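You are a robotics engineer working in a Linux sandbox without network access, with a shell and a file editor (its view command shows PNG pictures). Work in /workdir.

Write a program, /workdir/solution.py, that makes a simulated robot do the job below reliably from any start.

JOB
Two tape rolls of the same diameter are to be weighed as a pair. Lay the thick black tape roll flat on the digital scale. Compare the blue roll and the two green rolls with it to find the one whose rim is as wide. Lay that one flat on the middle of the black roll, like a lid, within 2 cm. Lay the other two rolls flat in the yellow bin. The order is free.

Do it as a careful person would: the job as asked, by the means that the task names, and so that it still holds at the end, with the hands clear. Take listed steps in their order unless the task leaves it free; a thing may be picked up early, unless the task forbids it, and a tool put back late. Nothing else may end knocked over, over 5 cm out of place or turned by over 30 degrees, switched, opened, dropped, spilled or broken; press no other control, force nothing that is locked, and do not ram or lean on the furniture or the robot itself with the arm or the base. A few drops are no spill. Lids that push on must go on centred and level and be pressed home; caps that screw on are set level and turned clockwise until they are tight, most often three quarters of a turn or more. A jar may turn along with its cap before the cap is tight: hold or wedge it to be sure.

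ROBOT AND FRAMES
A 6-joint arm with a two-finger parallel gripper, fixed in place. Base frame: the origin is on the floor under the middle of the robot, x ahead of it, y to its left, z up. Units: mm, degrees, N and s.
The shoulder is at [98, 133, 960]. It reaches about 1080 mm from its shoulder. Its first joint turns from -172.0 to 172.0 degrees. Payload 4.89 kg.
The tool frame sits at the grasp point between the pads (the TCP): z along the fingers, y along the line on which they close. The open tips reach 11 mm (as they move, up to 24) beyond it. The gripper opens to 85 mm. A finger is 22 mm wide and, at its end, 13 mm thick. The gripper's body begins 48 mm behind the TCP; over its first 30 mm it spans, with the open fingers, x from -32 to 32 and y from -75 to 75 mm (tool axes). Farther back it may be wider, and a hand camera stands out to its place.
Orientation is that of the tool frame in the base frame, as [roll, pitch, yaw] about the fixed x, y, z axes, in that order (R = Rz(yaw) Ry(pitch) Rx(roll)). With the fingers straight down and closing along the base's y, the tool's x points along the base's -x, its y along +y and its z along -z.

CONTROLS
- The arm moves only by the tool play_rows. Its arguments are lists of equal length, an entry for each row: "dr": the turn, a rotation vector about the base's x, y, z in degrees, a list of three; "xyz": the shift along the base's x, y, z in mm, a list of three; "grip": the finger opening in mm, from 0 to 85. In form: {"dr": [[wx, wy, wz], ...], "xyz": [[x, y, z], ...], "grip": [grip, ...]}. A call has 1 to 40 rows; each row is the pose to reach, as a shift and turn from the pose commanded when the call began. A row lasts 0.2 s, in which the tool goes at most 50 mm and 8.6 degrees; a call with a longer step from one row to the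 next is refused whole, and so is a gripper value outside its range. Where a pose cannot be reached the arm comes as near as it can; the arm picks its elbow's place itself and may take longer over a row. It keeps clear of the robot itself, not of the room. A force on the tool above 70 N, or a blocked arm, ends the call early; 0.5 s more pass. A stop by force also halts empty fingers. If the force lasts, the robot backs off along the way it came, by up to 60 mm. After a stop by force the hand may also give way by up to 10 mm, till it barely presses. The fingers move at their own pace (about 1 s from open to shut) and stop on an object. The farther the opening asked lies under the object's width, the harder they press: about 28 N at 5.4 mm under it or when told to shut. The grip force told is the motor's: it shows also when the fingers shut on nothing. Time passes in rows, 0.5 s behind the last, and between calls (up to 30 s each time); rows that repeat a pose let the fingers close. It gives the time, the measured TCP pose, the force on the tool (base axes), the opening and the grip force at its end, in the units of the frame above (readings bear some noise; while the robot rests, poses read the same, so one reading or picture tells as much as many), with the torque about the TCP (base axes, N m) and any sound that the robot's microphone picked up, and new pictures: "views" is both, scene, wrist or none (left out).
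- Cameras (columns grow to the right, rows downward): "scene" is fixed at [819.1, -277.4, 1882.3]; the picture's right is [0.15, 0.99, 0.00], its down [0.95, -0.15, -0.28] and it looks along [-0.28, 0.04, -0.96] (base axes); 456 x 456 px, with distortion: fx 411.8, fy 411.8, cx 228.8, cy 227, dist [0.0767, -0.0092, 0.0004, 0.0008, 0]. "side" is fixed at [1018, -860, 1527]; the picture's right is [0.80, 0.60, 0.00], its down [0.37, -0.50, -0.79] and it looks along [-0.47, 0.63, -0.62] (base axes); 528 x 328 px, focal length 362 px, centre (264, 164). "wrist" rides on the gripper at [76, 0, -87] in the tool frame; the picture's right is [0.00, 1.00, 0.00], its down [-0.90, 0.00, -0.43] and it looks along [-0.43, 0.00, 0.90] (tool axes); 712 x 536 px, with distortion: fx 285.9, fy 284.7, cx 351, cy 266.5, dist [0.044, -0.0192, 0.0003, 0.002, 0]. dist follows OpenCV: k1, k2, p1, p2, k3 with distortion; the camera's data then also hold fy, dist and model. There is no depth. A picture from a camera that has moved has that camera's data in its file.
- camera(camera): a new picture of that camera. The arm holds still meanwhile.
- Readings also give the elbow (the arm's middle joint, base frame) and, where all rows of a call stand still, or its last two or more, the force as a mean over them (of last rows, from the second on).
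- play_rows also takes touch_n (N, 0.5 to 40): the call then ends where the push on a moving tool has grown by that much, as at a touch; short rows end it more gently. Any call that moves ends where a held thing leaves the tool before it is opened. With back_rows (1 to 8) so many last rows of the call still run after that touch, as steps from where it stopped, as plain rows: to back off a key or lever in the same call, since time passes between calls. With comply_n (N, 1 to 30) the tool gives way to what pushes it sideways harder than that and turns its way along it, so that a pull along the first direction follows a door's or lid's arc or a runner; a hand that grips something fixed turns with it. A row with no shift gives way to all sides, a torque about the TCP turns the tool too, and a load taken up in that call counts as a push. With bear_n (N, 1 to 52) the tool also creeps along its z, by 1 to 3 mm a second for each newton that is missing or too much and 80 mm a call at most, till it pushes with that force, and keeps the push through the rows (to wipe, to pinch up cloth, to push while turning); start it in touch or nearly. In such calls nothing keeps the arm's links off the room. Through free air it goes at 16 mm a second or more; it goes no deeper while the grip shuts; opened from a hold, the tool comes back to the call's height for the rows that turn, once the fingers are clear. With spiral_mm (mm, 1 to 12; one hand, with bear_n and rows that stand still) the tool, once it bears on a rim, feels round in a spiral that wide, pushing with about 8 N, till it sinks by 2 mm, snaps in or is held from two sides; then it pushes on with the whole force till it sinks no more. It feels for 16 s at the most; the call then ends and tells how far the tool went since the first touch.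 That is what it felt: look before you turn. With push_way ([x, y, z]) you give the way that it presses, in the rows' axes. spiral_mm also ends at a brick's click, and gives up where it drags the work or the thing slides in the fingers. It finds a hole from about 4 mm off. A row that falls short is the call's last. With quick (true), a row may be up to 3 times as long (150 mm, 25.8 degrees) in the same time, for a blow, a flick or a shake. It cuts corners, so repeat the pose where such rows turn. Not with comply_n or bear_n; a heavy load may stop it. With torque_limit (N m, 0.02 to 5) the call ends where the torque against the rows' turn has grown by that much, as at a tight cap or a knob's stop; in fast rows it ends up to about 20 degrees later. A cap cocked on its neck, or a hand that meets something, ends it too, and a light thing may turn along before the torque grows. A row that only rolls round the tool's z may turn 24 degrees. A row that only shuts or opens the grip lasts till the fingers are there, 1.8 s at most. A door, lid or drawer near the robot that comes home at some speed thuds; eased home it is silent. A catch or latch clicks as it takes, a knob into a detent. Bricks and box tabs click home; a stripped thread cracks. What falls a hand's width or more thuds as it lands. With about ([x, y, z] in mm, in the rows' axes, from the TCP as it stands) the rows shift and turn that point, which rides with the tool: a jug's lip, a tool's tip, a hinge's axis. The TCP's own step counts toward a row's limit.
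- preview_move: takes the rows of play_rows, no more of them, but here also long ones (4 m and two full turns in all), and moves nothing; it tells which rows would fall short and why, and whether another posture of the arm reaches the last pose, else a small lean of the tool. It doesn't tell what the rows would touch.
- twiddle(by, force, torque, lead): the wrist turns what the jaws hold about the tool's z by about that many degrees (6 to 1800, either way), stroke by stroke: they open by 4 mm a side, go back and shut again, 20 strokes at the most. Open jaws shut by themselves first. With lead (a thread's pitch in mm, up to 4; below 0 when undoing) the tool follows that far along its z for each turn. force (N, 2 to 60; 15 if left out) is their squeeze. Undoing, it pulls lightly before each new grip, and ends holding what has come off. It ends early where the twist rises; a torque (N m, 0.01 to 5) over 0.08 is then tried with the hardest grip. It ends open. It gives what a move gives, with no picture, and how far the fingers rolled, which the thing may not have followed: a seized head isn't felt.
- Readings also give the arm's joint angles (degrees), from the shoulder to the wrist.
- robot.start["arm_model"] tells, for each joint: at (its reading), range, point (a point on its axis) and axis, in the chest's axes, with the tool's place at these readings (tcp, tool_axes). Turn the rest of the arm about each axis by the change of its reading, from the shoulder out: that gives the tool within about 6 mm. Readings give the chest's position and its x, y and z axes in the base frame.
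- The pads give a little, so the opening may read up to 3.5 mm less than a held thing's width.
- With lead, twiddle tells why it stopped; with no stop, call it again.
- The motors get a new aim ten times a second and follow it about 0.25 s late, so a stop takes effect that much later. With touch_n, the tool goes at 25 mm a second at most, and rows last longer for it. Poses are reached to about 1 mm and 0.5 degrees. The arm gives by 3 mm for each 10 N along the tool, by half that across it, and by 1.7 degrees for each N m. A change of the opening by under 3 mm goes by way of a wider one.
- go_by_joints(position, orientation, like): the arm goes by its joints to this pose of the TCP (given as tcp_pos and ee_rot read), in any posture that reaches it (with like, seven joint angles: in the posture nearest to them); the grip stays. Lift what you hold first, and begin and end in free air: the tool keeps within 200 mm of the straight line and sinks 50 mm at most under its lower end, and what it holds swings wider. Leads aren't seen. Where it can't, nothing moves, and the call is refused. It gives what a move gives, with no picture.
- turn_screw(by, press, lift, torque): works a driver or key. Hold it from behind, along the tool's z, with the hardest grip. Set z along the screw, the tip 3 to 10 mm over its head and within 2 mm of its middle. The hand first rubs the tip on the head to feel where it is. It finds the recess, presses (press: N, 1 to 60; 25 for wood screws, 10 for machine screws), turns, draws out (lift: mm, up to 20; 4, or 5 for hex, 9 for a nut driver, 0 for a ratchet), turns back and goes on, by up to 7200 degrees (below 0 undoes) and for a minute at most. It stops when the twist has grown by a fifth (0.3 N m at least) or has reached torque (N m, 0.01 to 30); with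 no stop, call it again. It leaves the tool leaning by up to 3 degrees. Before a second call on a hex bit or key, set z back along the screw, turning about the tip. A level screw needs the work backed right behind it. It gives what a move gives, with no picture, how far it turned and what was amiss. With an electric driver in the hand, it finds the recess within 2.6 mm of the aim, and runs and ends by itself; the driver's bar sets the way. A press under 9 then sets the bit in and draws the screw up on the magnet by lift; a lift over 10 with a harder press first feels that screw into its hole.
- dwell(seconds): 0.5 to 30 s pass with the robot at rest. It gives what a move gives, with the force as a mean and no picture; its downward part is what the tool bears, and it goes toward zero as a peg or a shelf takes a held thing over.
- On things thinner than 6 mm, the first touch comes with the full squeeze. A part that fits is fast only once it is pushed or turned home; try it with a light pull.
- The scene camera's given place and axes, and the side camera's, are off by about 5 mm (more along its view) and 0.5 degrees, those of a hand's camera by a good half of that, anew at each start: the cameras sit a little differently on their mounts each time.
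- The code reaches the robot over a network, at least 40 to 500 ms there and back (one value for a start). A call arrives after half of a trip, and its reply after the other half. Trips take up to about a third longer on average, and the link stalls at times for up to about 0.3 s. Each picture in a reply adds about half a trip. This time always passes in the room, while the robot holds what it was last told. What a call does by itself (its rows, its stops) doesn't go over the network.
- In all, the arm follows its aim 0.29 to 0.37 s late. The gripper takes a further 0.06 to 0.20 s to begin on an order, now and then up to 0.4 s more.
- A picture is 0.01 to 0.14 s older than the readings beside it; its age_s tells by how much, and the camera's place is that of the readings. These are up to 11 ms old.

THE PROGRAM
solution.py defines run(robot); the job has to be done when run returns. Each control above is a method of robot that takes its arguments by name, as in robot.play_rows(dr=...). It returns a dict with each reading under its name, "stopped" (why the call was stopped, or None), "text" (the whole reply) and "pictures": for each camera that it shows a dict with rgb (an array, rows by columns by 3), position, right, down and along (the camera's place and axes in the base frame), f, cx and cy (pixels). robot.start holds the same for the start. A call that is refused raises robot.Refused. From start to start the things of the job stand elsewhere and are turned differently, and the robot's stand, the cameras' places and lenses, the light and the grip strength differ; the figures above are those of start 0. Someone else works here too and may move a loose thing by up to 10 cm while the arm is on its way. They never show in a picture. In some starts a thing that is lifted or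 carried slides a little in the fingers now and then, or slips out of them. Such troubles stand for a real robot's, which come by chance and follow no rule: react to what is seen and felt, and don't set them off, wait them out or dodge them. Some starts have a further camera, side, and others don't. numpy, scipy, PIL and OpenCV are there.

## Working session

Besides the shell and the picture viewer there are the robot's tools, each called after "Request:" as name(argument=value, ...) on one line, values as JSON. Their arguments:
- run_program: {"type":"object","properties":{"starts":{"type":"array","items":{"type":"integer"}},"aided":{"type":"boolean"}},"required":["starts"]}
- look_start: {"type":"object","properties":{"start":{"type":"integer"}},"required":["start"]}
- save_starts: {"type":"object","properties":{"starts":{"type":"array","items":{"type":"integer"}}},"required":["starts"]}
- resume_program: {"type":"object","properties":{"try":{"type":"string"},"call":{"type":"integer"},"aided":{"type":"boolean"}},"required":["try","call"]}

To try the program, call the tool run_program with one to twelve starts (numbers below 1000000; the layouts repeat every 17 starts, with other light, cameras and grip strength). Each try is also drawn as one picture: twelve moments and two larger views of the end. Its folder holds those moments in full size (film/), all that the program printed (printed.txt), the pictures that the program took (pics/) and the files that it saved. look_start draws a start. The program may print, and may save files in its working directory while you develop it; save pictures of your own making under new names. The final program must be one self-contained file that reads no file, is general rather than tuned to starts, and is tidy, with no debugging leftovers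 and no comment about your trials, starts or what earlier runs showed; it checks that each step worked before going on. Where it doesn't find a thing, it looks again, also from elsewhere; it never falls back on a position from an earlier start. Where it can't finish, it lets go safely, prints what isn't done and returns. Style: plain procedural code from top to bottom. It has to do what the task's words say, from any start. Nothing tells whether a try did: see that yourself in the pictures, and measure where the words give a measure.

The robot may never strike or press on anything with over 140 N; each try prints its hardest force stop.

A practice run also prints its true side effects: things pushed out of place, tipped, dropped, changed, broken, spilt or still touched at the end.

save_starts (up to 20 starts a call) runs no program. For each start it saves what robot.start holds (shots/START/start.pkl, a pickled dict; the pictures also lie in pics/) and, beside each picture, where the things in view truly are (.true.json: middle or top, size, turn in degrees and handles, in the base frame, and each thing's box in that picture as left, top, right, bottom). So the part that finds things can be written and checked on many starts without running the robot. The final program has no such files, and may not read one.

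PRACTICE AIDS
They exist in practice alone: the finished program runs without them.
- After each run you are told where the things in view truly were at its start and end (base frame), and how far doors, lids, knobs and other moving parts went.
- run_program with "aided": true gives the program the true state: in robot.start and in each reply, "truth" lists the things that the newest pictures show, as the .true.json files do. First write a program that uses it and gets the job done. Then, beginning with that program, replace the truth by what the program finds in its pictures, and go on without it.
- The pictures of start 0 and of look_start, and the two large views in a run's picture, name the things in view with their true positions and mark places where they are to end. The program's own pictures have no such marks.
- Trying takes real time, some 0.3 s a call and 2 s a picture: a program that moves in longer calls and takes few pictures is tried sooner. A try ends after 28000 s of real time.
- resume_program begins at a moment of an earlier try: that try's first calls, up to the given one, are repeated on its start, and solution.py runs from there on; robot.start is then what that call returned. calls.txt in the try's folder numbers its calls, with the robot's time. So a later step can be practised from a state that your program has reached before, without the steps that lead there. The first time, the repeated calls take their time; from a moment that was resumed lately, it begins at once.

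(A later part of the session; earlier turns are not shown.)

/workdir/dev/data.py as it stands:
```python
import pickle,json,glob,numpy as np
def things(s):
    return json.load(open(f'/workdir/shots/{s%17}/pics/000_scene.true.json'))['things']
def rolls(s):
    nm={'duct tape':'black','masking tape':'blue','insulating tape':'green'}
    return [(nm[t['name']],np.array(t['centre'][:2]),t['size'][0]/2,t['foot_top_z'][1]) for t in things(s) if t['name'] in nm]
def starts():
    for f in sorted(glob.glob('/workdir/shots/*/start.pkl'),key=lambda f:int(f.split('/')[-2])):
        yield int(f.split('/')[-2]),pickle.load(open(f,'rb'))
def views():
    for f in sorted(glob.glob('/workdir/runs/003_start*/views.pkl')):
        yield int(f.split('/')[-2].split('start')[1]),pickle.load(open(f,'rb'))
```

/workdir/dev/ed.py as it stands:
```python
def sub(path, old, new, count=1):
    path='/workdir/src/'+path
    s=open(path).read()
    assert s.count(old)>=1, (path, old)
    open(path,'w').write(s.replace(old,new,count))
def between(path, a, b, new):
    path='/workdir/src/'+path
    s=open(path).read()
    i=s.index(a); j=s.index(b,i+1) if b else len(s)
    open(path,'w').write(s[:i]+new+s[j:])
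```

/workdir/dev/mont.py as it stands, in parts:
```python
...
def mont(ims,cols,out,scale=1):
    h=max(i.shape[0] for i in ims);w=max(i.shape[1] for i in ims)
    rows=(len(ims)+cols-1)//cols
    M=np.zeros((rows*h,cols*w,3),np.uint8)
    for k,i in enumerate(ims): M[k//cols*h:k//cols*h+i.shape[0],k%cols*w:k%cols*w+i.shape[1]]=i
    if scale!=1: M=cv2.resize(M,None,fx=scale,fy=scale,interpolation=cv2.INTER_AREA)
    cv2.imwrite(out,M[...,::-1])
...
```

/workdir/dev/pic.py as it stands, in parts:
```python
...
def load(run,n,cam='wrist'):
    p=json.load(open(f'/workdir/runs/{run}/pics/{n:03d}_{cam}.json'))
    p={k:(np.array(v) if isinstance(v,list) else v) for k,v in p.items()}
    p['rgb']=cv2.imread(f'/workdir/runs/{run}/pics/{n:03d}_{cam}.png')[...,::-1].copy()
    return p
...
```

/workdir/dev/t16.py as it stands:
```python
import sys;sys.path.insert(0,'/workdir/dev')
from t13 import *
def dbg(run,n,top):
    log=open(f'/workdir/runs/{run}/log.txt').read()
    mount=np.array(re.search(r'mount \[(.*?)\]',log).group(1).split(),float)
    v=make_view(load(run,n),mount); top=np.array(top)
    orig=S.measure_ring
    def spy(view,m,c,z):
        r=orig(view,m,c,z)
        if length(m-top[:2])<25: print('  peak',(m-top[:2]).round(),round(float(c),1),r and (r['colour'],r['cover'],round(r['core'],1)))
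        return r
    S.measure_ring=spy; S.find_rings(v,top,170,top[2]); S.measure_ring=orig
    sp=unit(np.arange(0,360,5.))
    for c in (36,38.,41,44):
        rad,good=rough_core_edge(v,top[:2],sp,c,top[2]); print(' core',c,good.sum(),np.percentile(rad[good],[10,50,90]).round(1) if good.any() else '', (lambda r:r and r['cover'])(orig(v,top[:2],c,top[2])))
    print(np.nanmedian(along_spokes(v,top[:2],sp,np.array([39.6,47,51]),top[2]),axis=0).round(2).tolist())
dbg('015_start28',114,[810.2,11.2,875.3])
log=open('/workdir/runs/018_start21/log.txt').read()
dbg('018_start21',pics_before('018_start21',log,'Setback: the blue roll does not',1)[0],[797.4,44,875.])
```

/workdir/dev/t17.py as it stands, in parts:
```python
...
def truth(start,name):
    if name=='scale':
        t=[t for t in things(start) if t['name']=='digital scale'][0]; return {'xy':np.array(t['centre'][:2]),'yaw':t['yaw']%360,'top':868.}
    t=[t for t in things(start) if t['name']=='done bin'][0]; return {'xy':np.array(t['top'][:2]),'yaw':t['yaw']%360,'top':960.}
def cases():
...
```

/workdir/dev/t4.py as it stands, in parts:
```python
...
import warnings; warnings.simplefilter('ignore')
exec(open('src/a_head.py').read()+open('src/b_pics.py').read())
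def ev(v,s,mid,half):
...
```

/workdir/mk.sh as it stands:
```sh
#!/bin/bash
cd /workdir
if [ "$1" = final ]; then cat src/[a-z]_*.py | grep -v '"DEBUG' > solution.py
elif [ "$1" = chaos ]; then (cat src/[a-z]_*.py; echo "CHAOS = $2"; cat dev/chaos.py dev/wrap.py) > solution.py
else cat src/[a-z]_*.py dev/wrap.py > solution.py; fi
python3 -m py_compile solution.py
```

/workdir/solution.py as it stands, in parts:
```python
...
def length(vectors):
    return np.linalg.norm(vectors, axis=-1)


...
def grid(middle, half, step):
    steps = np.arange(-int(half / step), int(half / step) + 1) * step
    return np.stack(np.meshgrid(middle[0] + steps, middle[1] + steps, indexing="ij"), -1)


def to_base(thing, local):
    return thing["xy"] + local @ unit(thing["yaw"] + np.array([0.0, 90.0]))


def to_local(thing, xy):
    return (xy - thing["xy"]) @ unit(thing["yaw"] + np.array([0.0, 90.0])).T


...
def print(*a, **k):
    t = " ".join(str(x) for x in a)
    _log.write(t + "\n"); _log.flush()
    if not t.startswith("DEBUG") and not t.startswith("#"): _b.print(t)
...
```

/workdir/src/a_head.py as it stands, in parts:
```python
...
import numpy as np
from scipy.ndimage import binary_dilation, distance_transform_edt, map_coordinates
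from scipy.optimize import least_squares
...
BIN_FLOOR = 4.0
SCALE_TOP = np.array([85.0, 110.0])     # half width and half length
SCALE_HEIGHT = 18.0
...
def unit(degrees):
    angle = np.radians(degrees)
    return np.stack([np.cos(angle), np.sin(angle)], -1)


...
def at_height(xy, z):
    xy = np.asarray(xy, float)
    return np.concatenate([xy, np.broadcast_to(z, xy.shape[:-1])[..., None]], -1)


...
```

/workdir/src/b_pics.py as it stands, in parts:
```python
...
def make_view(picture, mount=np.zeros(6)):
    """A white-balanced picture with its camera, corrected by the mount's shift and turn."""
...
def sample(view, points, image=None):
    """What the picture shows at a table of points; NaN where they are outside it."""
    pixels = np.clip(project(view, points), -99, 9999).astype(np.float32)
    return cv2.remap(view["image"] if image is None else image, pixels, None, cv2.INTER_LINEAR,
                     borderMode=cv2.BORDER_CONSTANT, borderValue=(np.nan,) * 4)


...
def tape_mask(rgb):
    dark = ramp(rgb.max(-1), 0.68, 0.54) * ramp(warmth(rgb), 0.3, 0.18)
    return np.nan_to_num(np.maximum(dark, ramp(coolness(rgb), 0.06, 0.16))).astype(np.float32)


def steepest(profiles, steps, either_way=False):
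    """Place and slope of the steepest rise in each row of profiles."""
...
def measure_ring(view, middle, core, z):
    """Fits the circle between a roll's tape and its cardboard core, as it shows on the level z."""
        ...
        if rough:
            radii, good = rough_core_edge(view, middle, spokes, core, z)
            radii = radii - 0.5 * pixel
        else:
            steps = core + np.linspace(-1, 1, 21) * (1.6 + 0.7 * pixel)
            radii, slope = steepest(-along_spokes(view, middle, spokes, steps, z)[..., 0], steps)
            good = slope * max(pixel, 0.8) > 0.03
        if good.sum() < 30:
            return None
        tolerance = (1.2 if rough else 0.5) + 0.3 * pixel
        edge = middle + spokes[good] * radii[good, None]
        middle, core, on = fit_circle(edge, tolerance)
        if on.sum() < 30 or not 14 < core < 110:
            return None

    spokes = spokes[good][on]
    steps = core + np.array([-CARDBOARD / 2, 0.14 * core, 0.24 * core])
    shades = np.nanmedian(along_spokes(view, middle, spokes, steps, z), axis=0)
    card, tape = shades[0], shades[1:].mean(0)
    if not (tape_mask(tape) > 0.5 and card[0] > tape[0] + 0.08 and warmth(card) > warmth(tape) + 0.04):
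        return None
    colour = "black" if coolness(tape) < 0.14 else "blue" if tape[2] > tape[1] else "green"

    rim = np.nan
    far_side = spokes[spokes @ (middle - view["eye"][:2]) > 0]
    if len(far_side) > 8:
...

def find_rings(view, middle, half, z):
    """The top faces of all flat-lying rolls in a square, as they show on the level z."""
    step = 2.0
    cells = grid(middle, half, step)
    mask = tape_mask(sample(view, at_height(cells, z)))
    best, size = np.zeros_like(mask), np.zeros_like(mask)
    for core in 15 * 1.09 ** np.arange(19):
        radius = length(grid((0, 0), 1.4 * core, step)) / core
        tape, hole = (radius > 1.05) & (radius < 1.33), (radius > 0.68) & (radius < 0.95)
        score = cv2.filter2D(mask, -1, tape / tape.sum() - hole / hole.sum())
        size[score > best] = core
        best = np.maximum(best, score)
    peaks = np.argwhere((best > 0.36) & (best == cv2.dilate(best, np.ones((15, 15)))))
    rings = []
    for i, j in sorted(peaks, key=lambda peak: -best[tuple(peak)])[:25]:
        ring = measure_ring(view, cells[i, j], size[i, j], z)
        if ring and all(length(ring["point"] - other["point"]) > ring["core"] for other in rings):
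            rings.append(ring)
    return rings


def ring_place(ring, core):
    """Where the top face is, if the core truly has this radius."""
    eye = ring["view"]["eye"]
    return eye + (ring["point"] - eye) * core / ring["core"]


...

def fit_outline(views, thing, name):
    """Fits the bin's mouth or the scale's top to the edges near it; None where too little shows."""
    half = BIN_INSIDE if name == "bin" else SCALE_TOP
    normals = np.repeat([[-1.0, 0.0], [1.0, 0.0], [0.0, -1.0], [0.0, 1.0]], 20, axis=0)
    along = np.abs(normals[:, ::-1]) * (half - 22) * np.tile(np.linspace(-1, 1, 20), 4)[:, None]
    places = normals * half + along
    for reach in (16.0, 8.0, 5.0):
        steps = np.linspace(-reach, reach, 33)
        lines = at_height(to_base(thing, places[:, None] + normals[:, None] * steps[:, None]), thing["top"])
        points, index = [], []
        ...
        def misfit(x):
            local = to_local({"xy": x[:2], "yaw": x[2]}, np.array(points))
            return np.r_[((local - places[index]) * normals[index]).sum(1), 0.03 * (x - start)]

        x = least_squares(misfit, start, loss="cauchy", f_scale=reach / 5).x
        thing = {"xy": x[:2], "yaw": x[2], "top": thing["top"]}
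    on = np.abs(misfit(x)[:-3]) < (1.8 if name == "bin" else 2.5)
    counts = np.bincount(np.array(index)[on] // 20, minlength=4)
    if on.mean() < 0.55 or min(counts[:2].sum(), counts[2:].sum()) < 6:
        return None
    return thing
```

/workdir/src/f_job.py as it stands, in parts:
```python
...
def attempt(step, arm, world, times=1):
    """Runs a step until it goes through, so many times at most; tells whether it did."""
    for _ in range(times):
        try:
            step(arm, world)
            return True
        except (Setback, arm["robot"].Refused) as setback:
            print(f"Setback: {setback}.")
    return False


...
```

View /workdir/dev/m1.png

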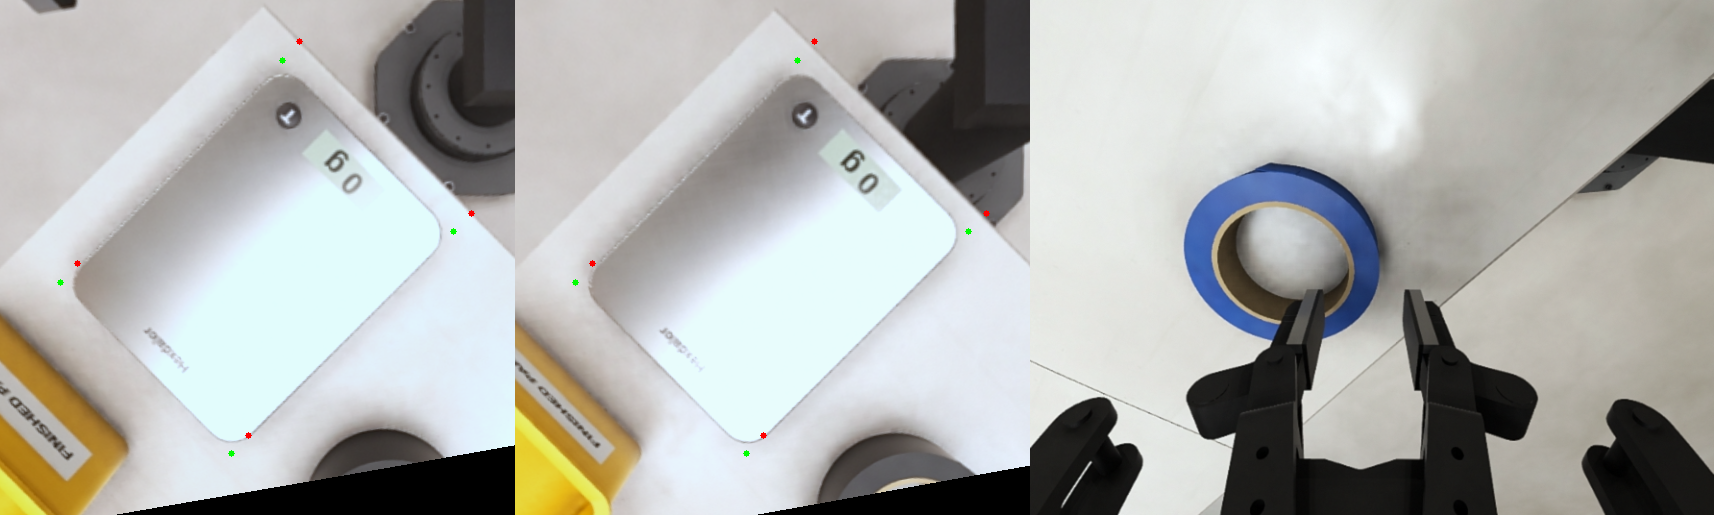

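```bash
cd /workdir && python3 - <<'EOF'
s=open('dev/t17.py').read()
s=s.replace("""t=[t for t in things(start) if t['name']=='digital scale'][0]; return {'xy':np.array(t['centre'][:2]),'yaw':t['yaw']%360,'top':868.}""","""t=[t for t in things(start) if t['name']=='digital scale pan'][0]; return {'xy':np.array(t['top'][:2])-18*unit(t['yaw']+90),'yaw':t['yaw']%360,'top':868.}""")
open('dev/t17.py','w').write(s)
EOF
python3 dev/t17.py | awk '{printf "%s ; ", $0} NR%3==0{print ""}'
```

```text
005_start0 0 [ 1.  -1.5] -0.1 3 ; 006_start1 1 [ 1.2 -1.3] 0.1 3 ; 006_start11 11 [ 0.4 -0. ] 0.1 3 ; 
006_start4 4 [1.1 0.7] -0.2 3 ; 006_start6 6 [ 0.9 -0.8] 0.0 3 ; 007_start2 2 [1.4 0.1] -0.2 1 ; 
007_start3 3 [ 1.1 -1. ] 0.5 1 ; 007_start5 5 [ 1.8 -2.7] 0.3 3 ; 007_start7 7 [ 1.3 -0. ] 0.1 2 ; 
007_start8 8 [0.4 0.5] -0.1 1 ; 007_start9 9 [1.7 0.5] -0.0 2 ; 008_start104 2 [ 1.4 -1.3] -0.0 3 ; 
008_start105 3 [0.6 0.1] 0.2 3 ; 008_start107 5 [ 1.3 -2.4] 0.3 3 ; 008_start109 7 [ 1.6 -1.3] -0.0 3 ; 
008_start110 8 [ 3.  -1.2] 0.1 3 ; 008_start111 9 [0.5 0.3] -0.2 3 ; 008_start112 10 [ 1.8 -1.5] -0.0 3 ; 
008_start114 12 [ 2.7 -3.7] 0.1 3 ; 008_start115 13 [ 1.2 -1.3] 0.2 3 ; 008_start116 14 [-0.5 -1. ] -0.0 3 ; 
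008_start117 15 [ 0.7 -0.7] -0.1 3 ; 008_start118 16 [ 1.8 -2.5] 0.2 3 ; 009_start119 0 [2.  0.1] 0.2 3 ; 
009_start120 1 [ 1.3 -0.7] 0.1 3 ; 009_start123 4 [ 1.  -1.9] 0.6 3 ; 009_start125 6 [ 0.7 -1.5] -0.1 3 ; 
009_start130 11 [ 1.7 -2.4] 0.0 3 ; 009_start134 15 [ 0.2 -0.2] -0.1 3 ; 009_start136 0 [ 0.9 -0.8] 0.0 3 ; 
009_start137 1 [ 0.6 -0.7] -0.1 3 ; 009_start140 4 [ 1.2 -1.2] 0.2 3 ; 009_start142 6 [ 1.2 -0.1] -0.2 3 ; 
009_start147 11 [ 1.  -1.1] -0.1 3 ; 009_start151 15 [ 1.5 -0.6] 0.2 3 ; 015_start17 0 [0.8 0.4] -0.2 2 ; 
015_start18 1 [ 1.9 -0.2] 0.2 5 ; 015_start19 2 [  0.5 -18.1] 0.3 4 ; 015_start20 3 [ 3.3 -1.8] 0.3 4 ; 
015_start22 5 [ 1.4 -1.9] 0.1 4 ; 015_start28 11 [ 0.8 -1.3] 0.0 2 ; 018_start17 0 [0.7 0.4] -0.3 5 ; 
018_start19 2 [  0.5 -18.2] 0.4 5 ; 018_start21 4 [ 0.6 -0.8] 0.2 5 ; 018_start23 6 [ 0.7 -0.9] -0.0 5 ; 
018_start28 11 [ 0.7 -1.2] 0.1 5 ; 018_start32 15 [ 2.1 -1.1] 0.2 5 ; 
```

```bash
cd /workdir && cp solution.py dev/old_sol.py && python3 - <<'EOF'
import sys;sys.path.insert(0,'dev')
from ed import *
sub('b_pics.py','''def fit_outline(views, thing, name):
    """Fits the bin's mouth or the scale's top to the edges near it; None where too little shows."""''','''def fit_edges(views, thing, name):
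    """Fits the bin's mouth or the scale's top to the edges near it; None where too little shows."""''')
sub('b_pics.py','''        return None
    return thing
''','''        return None
    return dict(thing, support=counts.sum())


def fit_outline(views, thing, name):
    """The best of several fits begun around the given place, since one may catch on a stronger edge nearby."""
    starts = to_base(thing, grid((0, 0), 12, 12).reshape(-1, 2))
    fits = [fit_edges(views, dict(thing, xy=xy), name) for xy in starts]
    return max(filter(None, fits), key=lambda fit: fit["support"], default=None)
''')
EOF
./mk.sh && cat > dev/t18.py <<'EOF'
import sys,time;sys.path.insert(0,'/workdir/dev')
from t17 import *
C=pickle.load(open('/workdir/dev/cases.pkl','rb'))
rng=np.random.default_rng(1)
part=int(sys.argv[1])
def ok(seen,known): return bool(seen) and length(seen["xy"] - known["xy"]) < 6 and abs(seen["yaw"] - known["yaw"]) < 3
R={}
def add(k,v): R.setdefault(k,[]).append(v)
for c in C[part::2]:
    fits={}
    for name in ('scale','bin'):
        t=truth(c['start'],name); t['top']+=c['bench']-850
        vs=[make_view(load(c['run'],n),c['mount']) for n in c[name]]
        for k in range(3):
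            g=dict(t,xy=t['xy']+rng.uniform(-14,14,2),yaw=t['yaw']+rng.uniform(-3,3))
            for tag,f in (('old',fit_edges),('new',fit_outline)):
                t0=time.time(); r=f(vs,g,name); add((name,tag,'time'),time.time()-t0)
                e=length(r['xy']-t['xy']) if r else 99
                add((name,tag,'bad'),e>6)
                if e<=6: add((name,tag,'err'),e)
                elif tag=='new': print('BAD',c['run'],name,e)
        fits[name]=r or t
    for name,n in c['peek']:
        v=[make_view(load(c['run'],n),c['mount'])]
        if c['run'][:3] in('015','018'): continue
        known=fits[name]
        d=dict(known,xy=known['xy']+unit(known['yaw']+rng.choice([0,90,180,270,rng.uniform(0,360)]))*rng.uniform(15,100))
        for tag,f in (('old',fit_edges),('new',fit_outline)):
            r=f(v,known,name)
            add((name,tag,'false alarm'),not ok(r,known))
            if tag=='new' and not ok(r,known): print('alarm',c['run'],name,n,r and (to_local(known,r['xy']).round(1),round(r['yaw']-known['yaw'],1),r['support']))
            add((name,tag,'missed shift'),ok(f(v,d,name),d))
for k in sorted(R): print(k,len(R[k]),round(float(np.mean(R[k])),3),round(float(np.max(R[k])),2))
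EOF
(OMP_NUM_THREADS=1 python3 dev/t18.py 0 > /tmp/a0 & OMP_NUM_THREADS=1 python3 dev/t18.py 1 > /tmp/a1; wait); paste /tmp/a0 /tmp/a1
```

```text
('bin', 'new', 'bad') 72 0.0 0.0	alarm 007_start5 scale 89 (array([ -3.4, -13.5]), np.float64(-1.2), np.int64(44))
('bin', 'new', 'err') 72 0.959 2.41	BAD 008_start107 scale 15.084740962867723
('bin', 'new', 'false alarm') 32 0.0 0.0	alarm 008_start107 scale 45 (array([ 0.4, 12.4]), np.float64(0.3), np.int64(45))
('bin', 'new', 'missed shift') 32 0.031 1.0	BAD 009_start140 scale 16.25517284893288
('bin', 'new', 'time') 72 0.456 0.69	BAD 009_start140 scale 16.240599443900603
('bin', 'old', 'bad') 72 0.056 1.0	('bin', 'new', 'bad') 69 0.0 0.0
('bin', 'old', 'err') 68 0.952 2.41	('bin', 'new', 'err') 69 0.97 1.86
('bin', 'old', 'false alarm') 32 0.0 0.0	('bin', 'new', 'false alarm') 30 0.0 0.0
('bin', 'old', 'missed shift') 32 0.062 1.0	('bin', 'new', 'missed shift') 30 0.033 1.0
('bin', 'old', 'time') 72 0.051 0.09	('bin', 'new', 'time') 69 0.467 0.74
('scale', 'new', 'bad') 72 0.0 0.0	('bin', 'old', 'bad') 69 0.087 1.0
('scale', 'new', 'err') 72 1.607 4.64	('bin', 'old', 'err') 63 0.951 1.86
('scale', 'new', 'false alarm') 18 0.0 0.0	('bin', 'old', 'false alarm') 30 0.0 0.0
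('scale', 'new', 'missed shift') 18 0.0 0.0	('bin', 'old', 'missed shift') 30 0.067 1.0
('scale', 'new', 'time') 72 0.566 0.76	('bin', 'old', 'time') 69 0.052 0.09
('scale', 'old', 'bad') 72 0.111 1.0	('scale', 'new', 'bad') 69 0.043 1.0
('scale', 'old', 'err') 64 1.623 4.66	('scale', 'new', 'err') 66 1.713 3.29
('scale', 'old', 'false alarm') 18 0.0 0.0	('scale', 'new', 'false alarm') 17 0.118 1.0
('scale', 'old', 'missed shift') 18 0.167 1.0	('scale', 'new', 'missed shift') 17 0.118 1.0
('scale', 'old', 'time') 72 0.06 0.09	('scale', 'new', 'time') 69 0.571 0.84
	('scale', 'old', 'bad') 69 0.101 1.0
	('scale', 'old', 'err') 62 1.665 3.31
	('scale', 'old', 'false alarm') 17 0.059 1.0
	('scale', 'old', 'missed shift') 17 0.176 1.0
	('scale', 'old', 'time') 69 0.061 0.12
```

```bash
cd /workdir && cat > dev/t19.py <<'EOF'
import sys,time;sys.path.insert(0,'/workdir/dev')
from t17 import *
C={c['run']:c for c in pickle.load(open('/workdir/dev/cases.pkl','rb'))}
ims=[]
for run,n in [('008_start107',0),('008_start107',1),('009_start140',0),('009_start140',1),('007_start5',89),('008_start107',45),('018_start19',0),('008_start114',0)]:
    c=C[run]; n=c['scale'][n] if n<2 else n
    t=truth(c['start'],'scale')
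    v=make_view(load(run,n),c['mount'])
    im=(np.clip(np.nan_to_num(sample(v,at_height(to_base(t,grid((0,0),150,0.7)),868.))),0,1.25)*200).astype(np.uint8).copy()
    for p in SCALE_TOP*np.array([[1,1],[-1,1],[-1,-1],[1,-1.]]): cv2.circle(im,tuple((p/.7+214).astype(int)[::-1].tolist()),3,(0,255,0),-1)
    ims.append(im)
mont(ims,4,'/workdir/dev/m1.png')
EOF
python3 dev/t19.py
```

```text
(no output)
```

View /workdir/dev/m1.png

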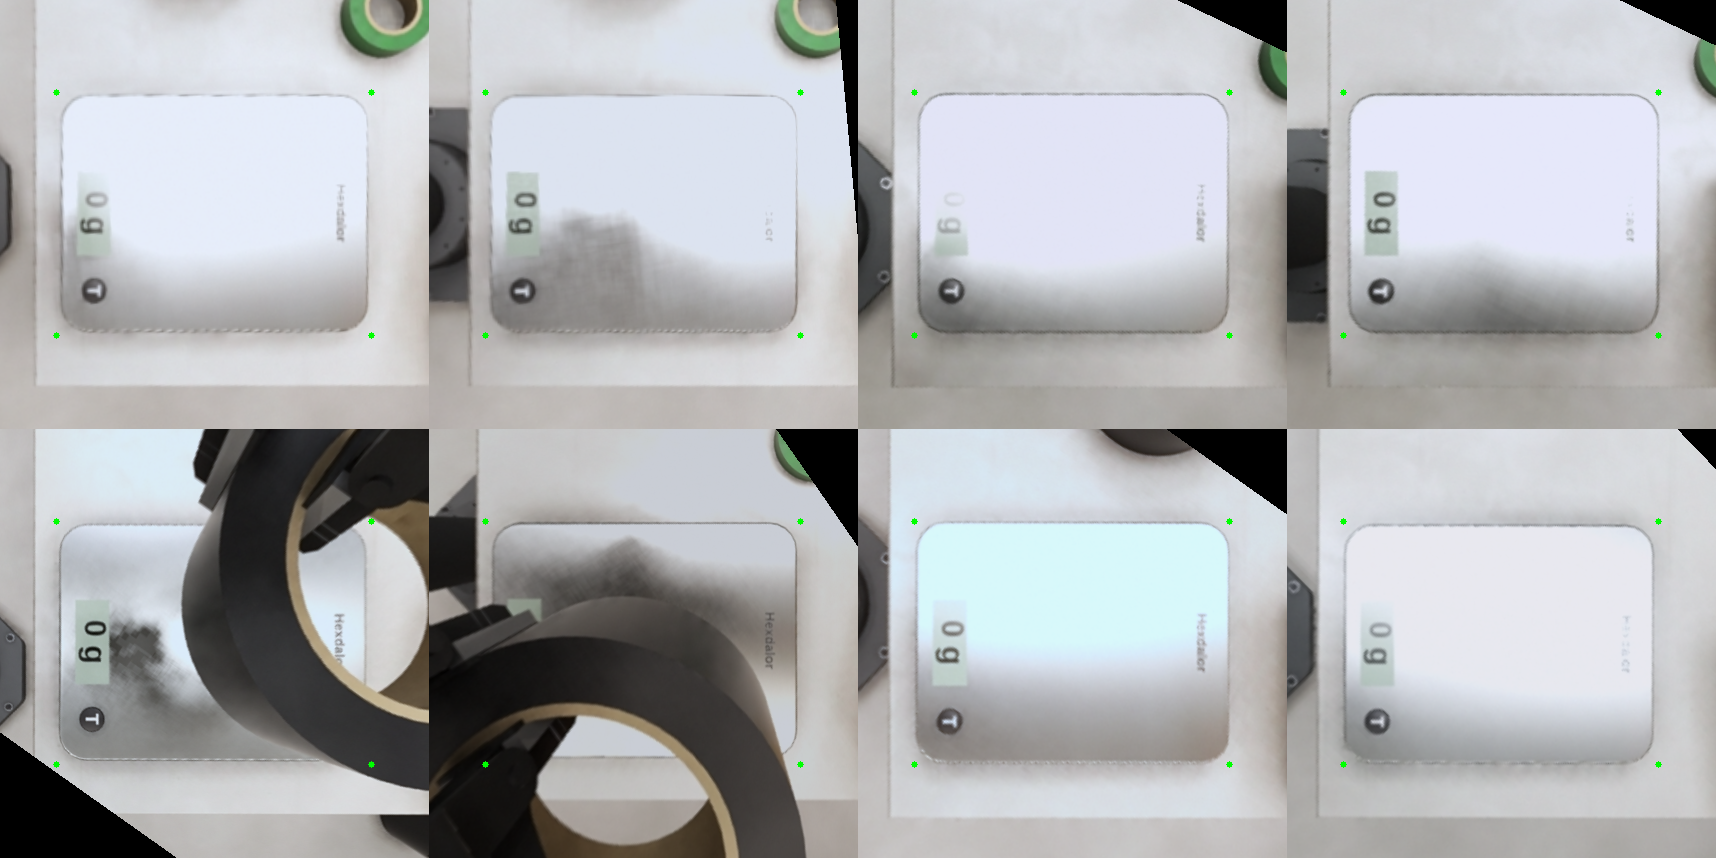

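```bash
cd /workdir && cat > dev/t20.py <<'EOF'
import sys,time;sys.path.insert(0,'/workdir/dev')
from t17 import *
C=pickle.load(open('/workdir/dev/cases.pkl','rb'))
out=[];btn=[]
half=SCALE_TOP
normals = np.repeat([[-1.0, 0.0], [1.0, 0.0], [0.0, -1.0], [0.0, 1.0]], 20, axis=0)
along = np.abs(normals[:, ::-1]) * (half - 22) * np.tile(np.linspace(-1, 1, 20), 4)[:, None]
places = normals * half + along
steps=np.linspace(-8,4,33)
for c in C:
    t=truth(c['start'],'scale'); t['top']+=c['bench']-850
    for n in c['scale']:
        v=make_view(load(c['run'],n),c['mount'])
        lines = at_height(to_base(t, places[:, None] + normals[:, None] * steps[:, None]), t["top"])
        off,sl=steepest(np.log(sample(v,lines).mean(-1)+.1),steps,True)
        out.append(np.nanmedian(np.where(sl>0.008,off,np.nan).reshape(4,20),axis=1))
out=np.array(out); print(np.nanmedian(out,0),np.nanstd(out,0))
print('half',half+[np.nanmedian(out[:,:2].mean(1)),np.nanmedian(out[:,2:].mean(1))],np.nanstd(out[:,:2].mean(1)),np.nanstd(out[:,2:].mean(1)))
EOF
python3 dev/t20.py
```

```text
[-1.64489013 -0.12878465 -1.64115367 -1.6064998 ] [0.80240836 1.39363345 0.77609073 0.94149243]
half [ 84.05598843 108.36762064] 0.6299489744806244 0.5303158482124687
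```

```bash
cd /workdir && python3 - <<'EOF'
import sys;sys.path.insert(0,'dev')
from ed import *
sub('a_head.py','SCALE_TOP = np.array([85.0, 110.0])     # half width and half length','SCALE_TOP = np.array([83.7, 108.4])     # half width and half length')
EOF
./mk.sh; sed -i "s/            add((name,tag,'missed shift'),ok(f(v,d,name),d))/            m=ok(f(v,d,name),d); add((name,tag,'missed shift'),m)\n            if m and tag=='new': print('missed',c['run'],name,n,to_local(known,d['xy']).round())/" dev/t18.py
(OMP_NUM_THREADS=1 python3 dev/t18.py 0 > /tmp/a0 & OMP_NUM_THREADS=1 python3 dev/t18.py 1 > /tmp/a1; wait); cat /tmp/a0 /tmp/a1 | grep -v "time\|'old'"
```

```text
missed 008_start114 bin 128 [-0. 37.]
missed 009_start142 scale 45 [-89.   0.]
('bin', 'new', 'bad') 72 0.0 0.0
('bin', 'new', 'err') 72 0.959 2.41
('bin', 'new', 'false alarm') 32 0.0 0.0
('bin', 'new', 'missed shift') 32 0.031 1.0
('scale', 'new', 'bad') 72 0.0 0.0
('scale', 'new', 'err') 72 0.993 2.95
('scale', 'new', 'false alarm') 18 0.0 0.0
('scale', 'new', 'missed shift') 18 0.056 1.0
missed 006_start1 bin 116 [-0. 56.]
('bin', 'new', 'bad') 69 0.0 0.0
('bin', 'new', 'err') 69 0.97 1.86
('bin', 'new', 'false alarm') 30 0.0 0.0
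('bin', 'new', 'missed shift') 30 0.033 1.0
('scale', 'new', 'bad') 69 0.0 0.0
('scale', 'new', 'err') 69 1.028 2.21
('scale', 'new', 'false alarm') 17 0.0 0.0
('scale', 'new', 'missed shift') 17 0.0 0.0
```

```bash
cd /workdir && cat > dev/t21.py <<'EOF'
import sys,time,inspect;sys.path.insert(0,'/workdir/dev')
from t17 import *
src=inspect.getsource(S.fit_edges).replace("return dict(thing, support=counts.sum())","return dict(thing, support=counts.sum(),counts=counts,good=np.bincount(np.array(index)//20,minlength=4))")
exec(src,S.__dict__)
C=pickle.load(open('/workdir/dev/cases.pkl','rb'))
rng=np.random.default_rng(1)
def ok(seen,known): return bool(seen) and length(seen["xy"] - known["xy"]) < 6 and abs(seen["yaw"] - known["yaw"]) < 3
T=[];F=[];n_f=0
for c in C[int(sys.argv[1])::2]:
    if c['run'][:3] in('015','018'): continue
    for name,n in c['peek']:
        t=truth(c['start'],name); t['top']+=c['bench']-850
        v=[make_view(load(c['run'],n),c['mount'])]
        r=S.fit_outline(v,t,name); 
        if r: T.append((name,r['counts'].reshape(2,2).sum(1),r['good'].reshape(2,2).sum(1)))
        else: print('none',c['run'],n)
        for a in (0,90,180,270):
            d=dict(t,xy=t['xy']+unit(t['yaw']+a)*rng.uniform(25,100)); n_f+=1
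            r=S.fit_outline(v,d,name)
            if ok(r,d): print('missed',c['run'],name,n,to_local(t,d['xy']).round(),r['counts'],r['good'])
print(n_f)
for name in ('scale','bin'):
    print(name,sorted(int(c.min()) for k,c,g in T if k==name)[:10],sorted(round(float((c/g).min()),2) for k,c,g in T if k==name)[:10])
EOF
(OMP_NUM_THREADS=1 python3 dev/t21.py 0 > /tmp/a0 & OMP_NUM_THREADS=1 python3 dev/t21.py 1 > /tmp/a1; wait); cat /tmp/a0 /tmp/a1
```

```text
missed 005_start0 scale 48 [ 0. 96.] [13 15  8 16] [16 16 13 17]
missed 005_start0 bin 155 [  0. -56.] [16 12  0  9] [16 12  0 10]
missed 006_start11 bin 138 [-0. 55.] [13 16 11  0] [13 16 12  0]
missed 006_start6 scale 60 [ 0. 79.] [15  6  9 13] [16 11 11 13]
missed 007_start3 scale 74 [-0. 65.] [14  8  6 10] [15 10  6 11]
missed 007_start3 scale 74 [  0. -30.] [18 12  1  9] [18 14  1 12]
missed 007_start7 scale 74 [73. -0.] [12  5  8 10] [17  8 10 17]
missed 007_start7 scale 74 [-69.  -0.] [ 0 14 12 11] [ 0 16 12 12]
missed 007_start9 scale 81 [36.  0.] [ 7 13  1 16] [15 16  1 16]
missed 007_start9 scale 81 [  0. -84.] [14 10  0 14] [14 10  0 17]
missed 008_start109 bin 102 [ -0. -27.] [ 7 19  0 13] [ 7 19  0 13]
missed 008_start111 bin 102 [ -0. -37.] [ 1 20  0  6] [11 20  0  6]
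missed 008_start111 bin 129 [ 0. 49.] [16  0 11  0] [17 14 12  0]
missed 008_start111 bin 129 [ -0. -38.] [18  0  0  6] [18 11  0  6]
missed 008_start116 bin 179 [  0. -35.] [11 14  0  8] [19 14  0  8]
missed 008_start118 scale 45 [-75.   0.] [ 1 13 13 10] [ 2 17 13 11]
missed 008_start118 bin 103 [ -0. -52.] [15  6  0  6] [16  6  0  6]
missed 009_start125 scale 45 [31.  0.] [ 8 13  2 17] [12 16  2 17]
missed 009_start137 scale 45 [-55.  -0.] [ 4  9 14 15] [ 4 16 15 16]
missed 009_start151 scale 45 [  0. -72.] [17  6  1  8] [17  8  4 14]
200
scale [20, 21, 22, 22, 23, 23, 23, 23, 24, 24] [0.67, 0.68, 0.81, 0.81, 0.82, 0.85, 0.85, 0.86, 0.89, 0.9]
bin [17, 18, 18, 18, 19, 19, 20, 20, 20, 20] [0.57, 0.58, 0.58, 0.59, 0.6, 0.62, 0.66, 0.67, 0.68, 0.71]
missed 006_start1 bin 116 [ 0. 57.] [12 16 12  0] [12 16 12  0]
missed 007_start5 scale 89 [37. -0.] [ 4 17 16 14] [ 7 17 17 16]
missed 007_start5 bin 317 [  0. -30.] [ 6 19  0 10] [ 6 19  0 10]
missed 008_start104 scale 45 [88.  0.] [ 9  1  5 11] [13  2  5 12]
missed 008_start104 bin 128 [ -0. -31.] [ 1 19  0  8] [ 8 19  0  8]
missed 008_start112 scale 45 [-0. 43.] [18 11  3 18] [18 13  8 19]
missed 008_start115 bin 129 [-0. 57.] [15  8  6  0] [16  8  6  0]
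missed 009_start119 scale 45 [  0. -59.] [15  9  0 12] [15  9  0 17]
missed 009_start119 bin 102 [ -0. -52.] [12 16  0 12] [12 16  0 13]
missed 009_start119 bin 148 [ 0. 53.] [17  0 10  0] [17  1 11  0]
missed 009_start130 scale 45 [ 0. 62.] [15 14  9 16] [15 14 16 16]
missed 009_start140 scale 45 [64.  0.] [ 8  1 12 14] [12  1 13 14]
missed 009_start140 scale 45 [-0. 48.] [15  8  6 15] [17 10 12 15]
missed 009_start140 scale 45 [  0. -96.] [13 11  6  4] [16 13  8 12]
missed 009_start147 bin 124 [ 0. 58.] [ 1 16 12  0] [13 16 12  0]
188
scale [20, 21, 23, 24, 24, 25, 25, 26, 26, 27] [0.58, 0.69, 0.7, 0.78, 0.8, 0.87, 0.89, 0.89, 0.9, 0.91]
bin [15, 18, 19, 19, 19, 19, 19, 20, 20, 20] [0.59, 0.59, 0.61, 0.61, 0.61, 0.62, 0.62, 0.62, 0.62, 0.65]
```

```bash
cd /workdir && (time python3 dev/t10.py > /tmp/t10_old) 2>&1 | grep real; python3 - <<'EOF'
import sys;sys.path.insert(0,'dev')
from ed import *
sub('b_pics.py','counts[2:].sum()) < 6:','counts[2:].sum()) < 12:')
between('b_pics.py','def find_rings','def ring_place','''def ring_evidence(mask, core):
    """For each cell, how well a ring of tape round a hole of this radius, in cells, fits there."""
    radius = length(grid((0, 0), 1.4 * core, 1.0)) / core
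    tape, hole = (radius > 1.05) & (radius < 1.33), (radius > 0.68) & (radius < 0.95)
    return cv2.filter2D(mask, -1, tape / tape.sum() - hole / hole.sum())


def find_rings(view, middle, half, z):
    """The top faces of all flat-lying rolls in a square, as they show on the level z."""
    step, cores = 2.0, 15 * 1.09 ** np.arange(19)
    cells = grid(middle, half, step)
    mask = tape_mask(sample(view, at_height(cells, z)))
    scores = np.array([ring_evidence(mask, core / step) for core in cores])
    peaks = np.argwhere((scores > 0.36) & (scores == maximum_filter(scores, (5, 15, 15))))
    peaks = sorted(peaks, key=lambda peak: -scores[tuple(peak)])[:40]
    rings = []
    for ring in sorted(filter(None, (measure_ring(view, cells[i, j], cores[k], z) for k, i, j in peaks)),
                       key=lambda ring: -ring["cover"]):
        if all(length(ring["point"] - other["point"]) > ring["core"] for other in rings):
            rings.append(ring)
    return rings


''')
sub('a_head.py','distance_transform_edt, map_coordinates','distance_transform_edt, map_coordinates, maximum_filter')
EOF
./mk.sh; (time python3 dev/t10.py > /tmp/t10_new) 2>&1 | grep real; cat /tmp/t10_old /tmp/t10_new; python3 dev/t16.py | grep peak
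```

```text
real	1m59.312s
real	2m55.591s
346 0.9465719332048812
[(array([ 338.9, -310.5, 1009.5]), np.float64(0.6), 0.7916666666666666)] 2.122471570968628
[(array([ 419.2, -370.2, 1025.1]), np.float64(6.6), 0.5833333333333334)] 1.7269303798675537
346 0.9472543352601156
[(array([ 338.9, -310.5, 1009.5]), np.float64(0.6), 0.7916666666666666)] 2.091622829437256
[(array([ 419.2, -370.2, 1025.1]), np.float64(6.6), 0.5833333333333334)] 1.9151580333709717
  peak [ -8. -14.] 25.2 None
  peak [0. 0.] 42.2 ('blue', 0.875, np.float64(41.2))
  peak [ -8. -12.] 25.2 None
  peak [0. 0.] 42.2 ('blue', 0.875, np.float64(41.1))
```

```bash
cd /workdir && python3 - <<'EOF'
import sys;sys.path.insert(0,'dev')
from ed import *
sub('f_job.py','except (Setback, arm["robot"].Refused) as setback:','except (Setback, ValueError, arm["robot"].Refused) as setback:')
EOF
./mk.sh
```

```text
(no output)
```

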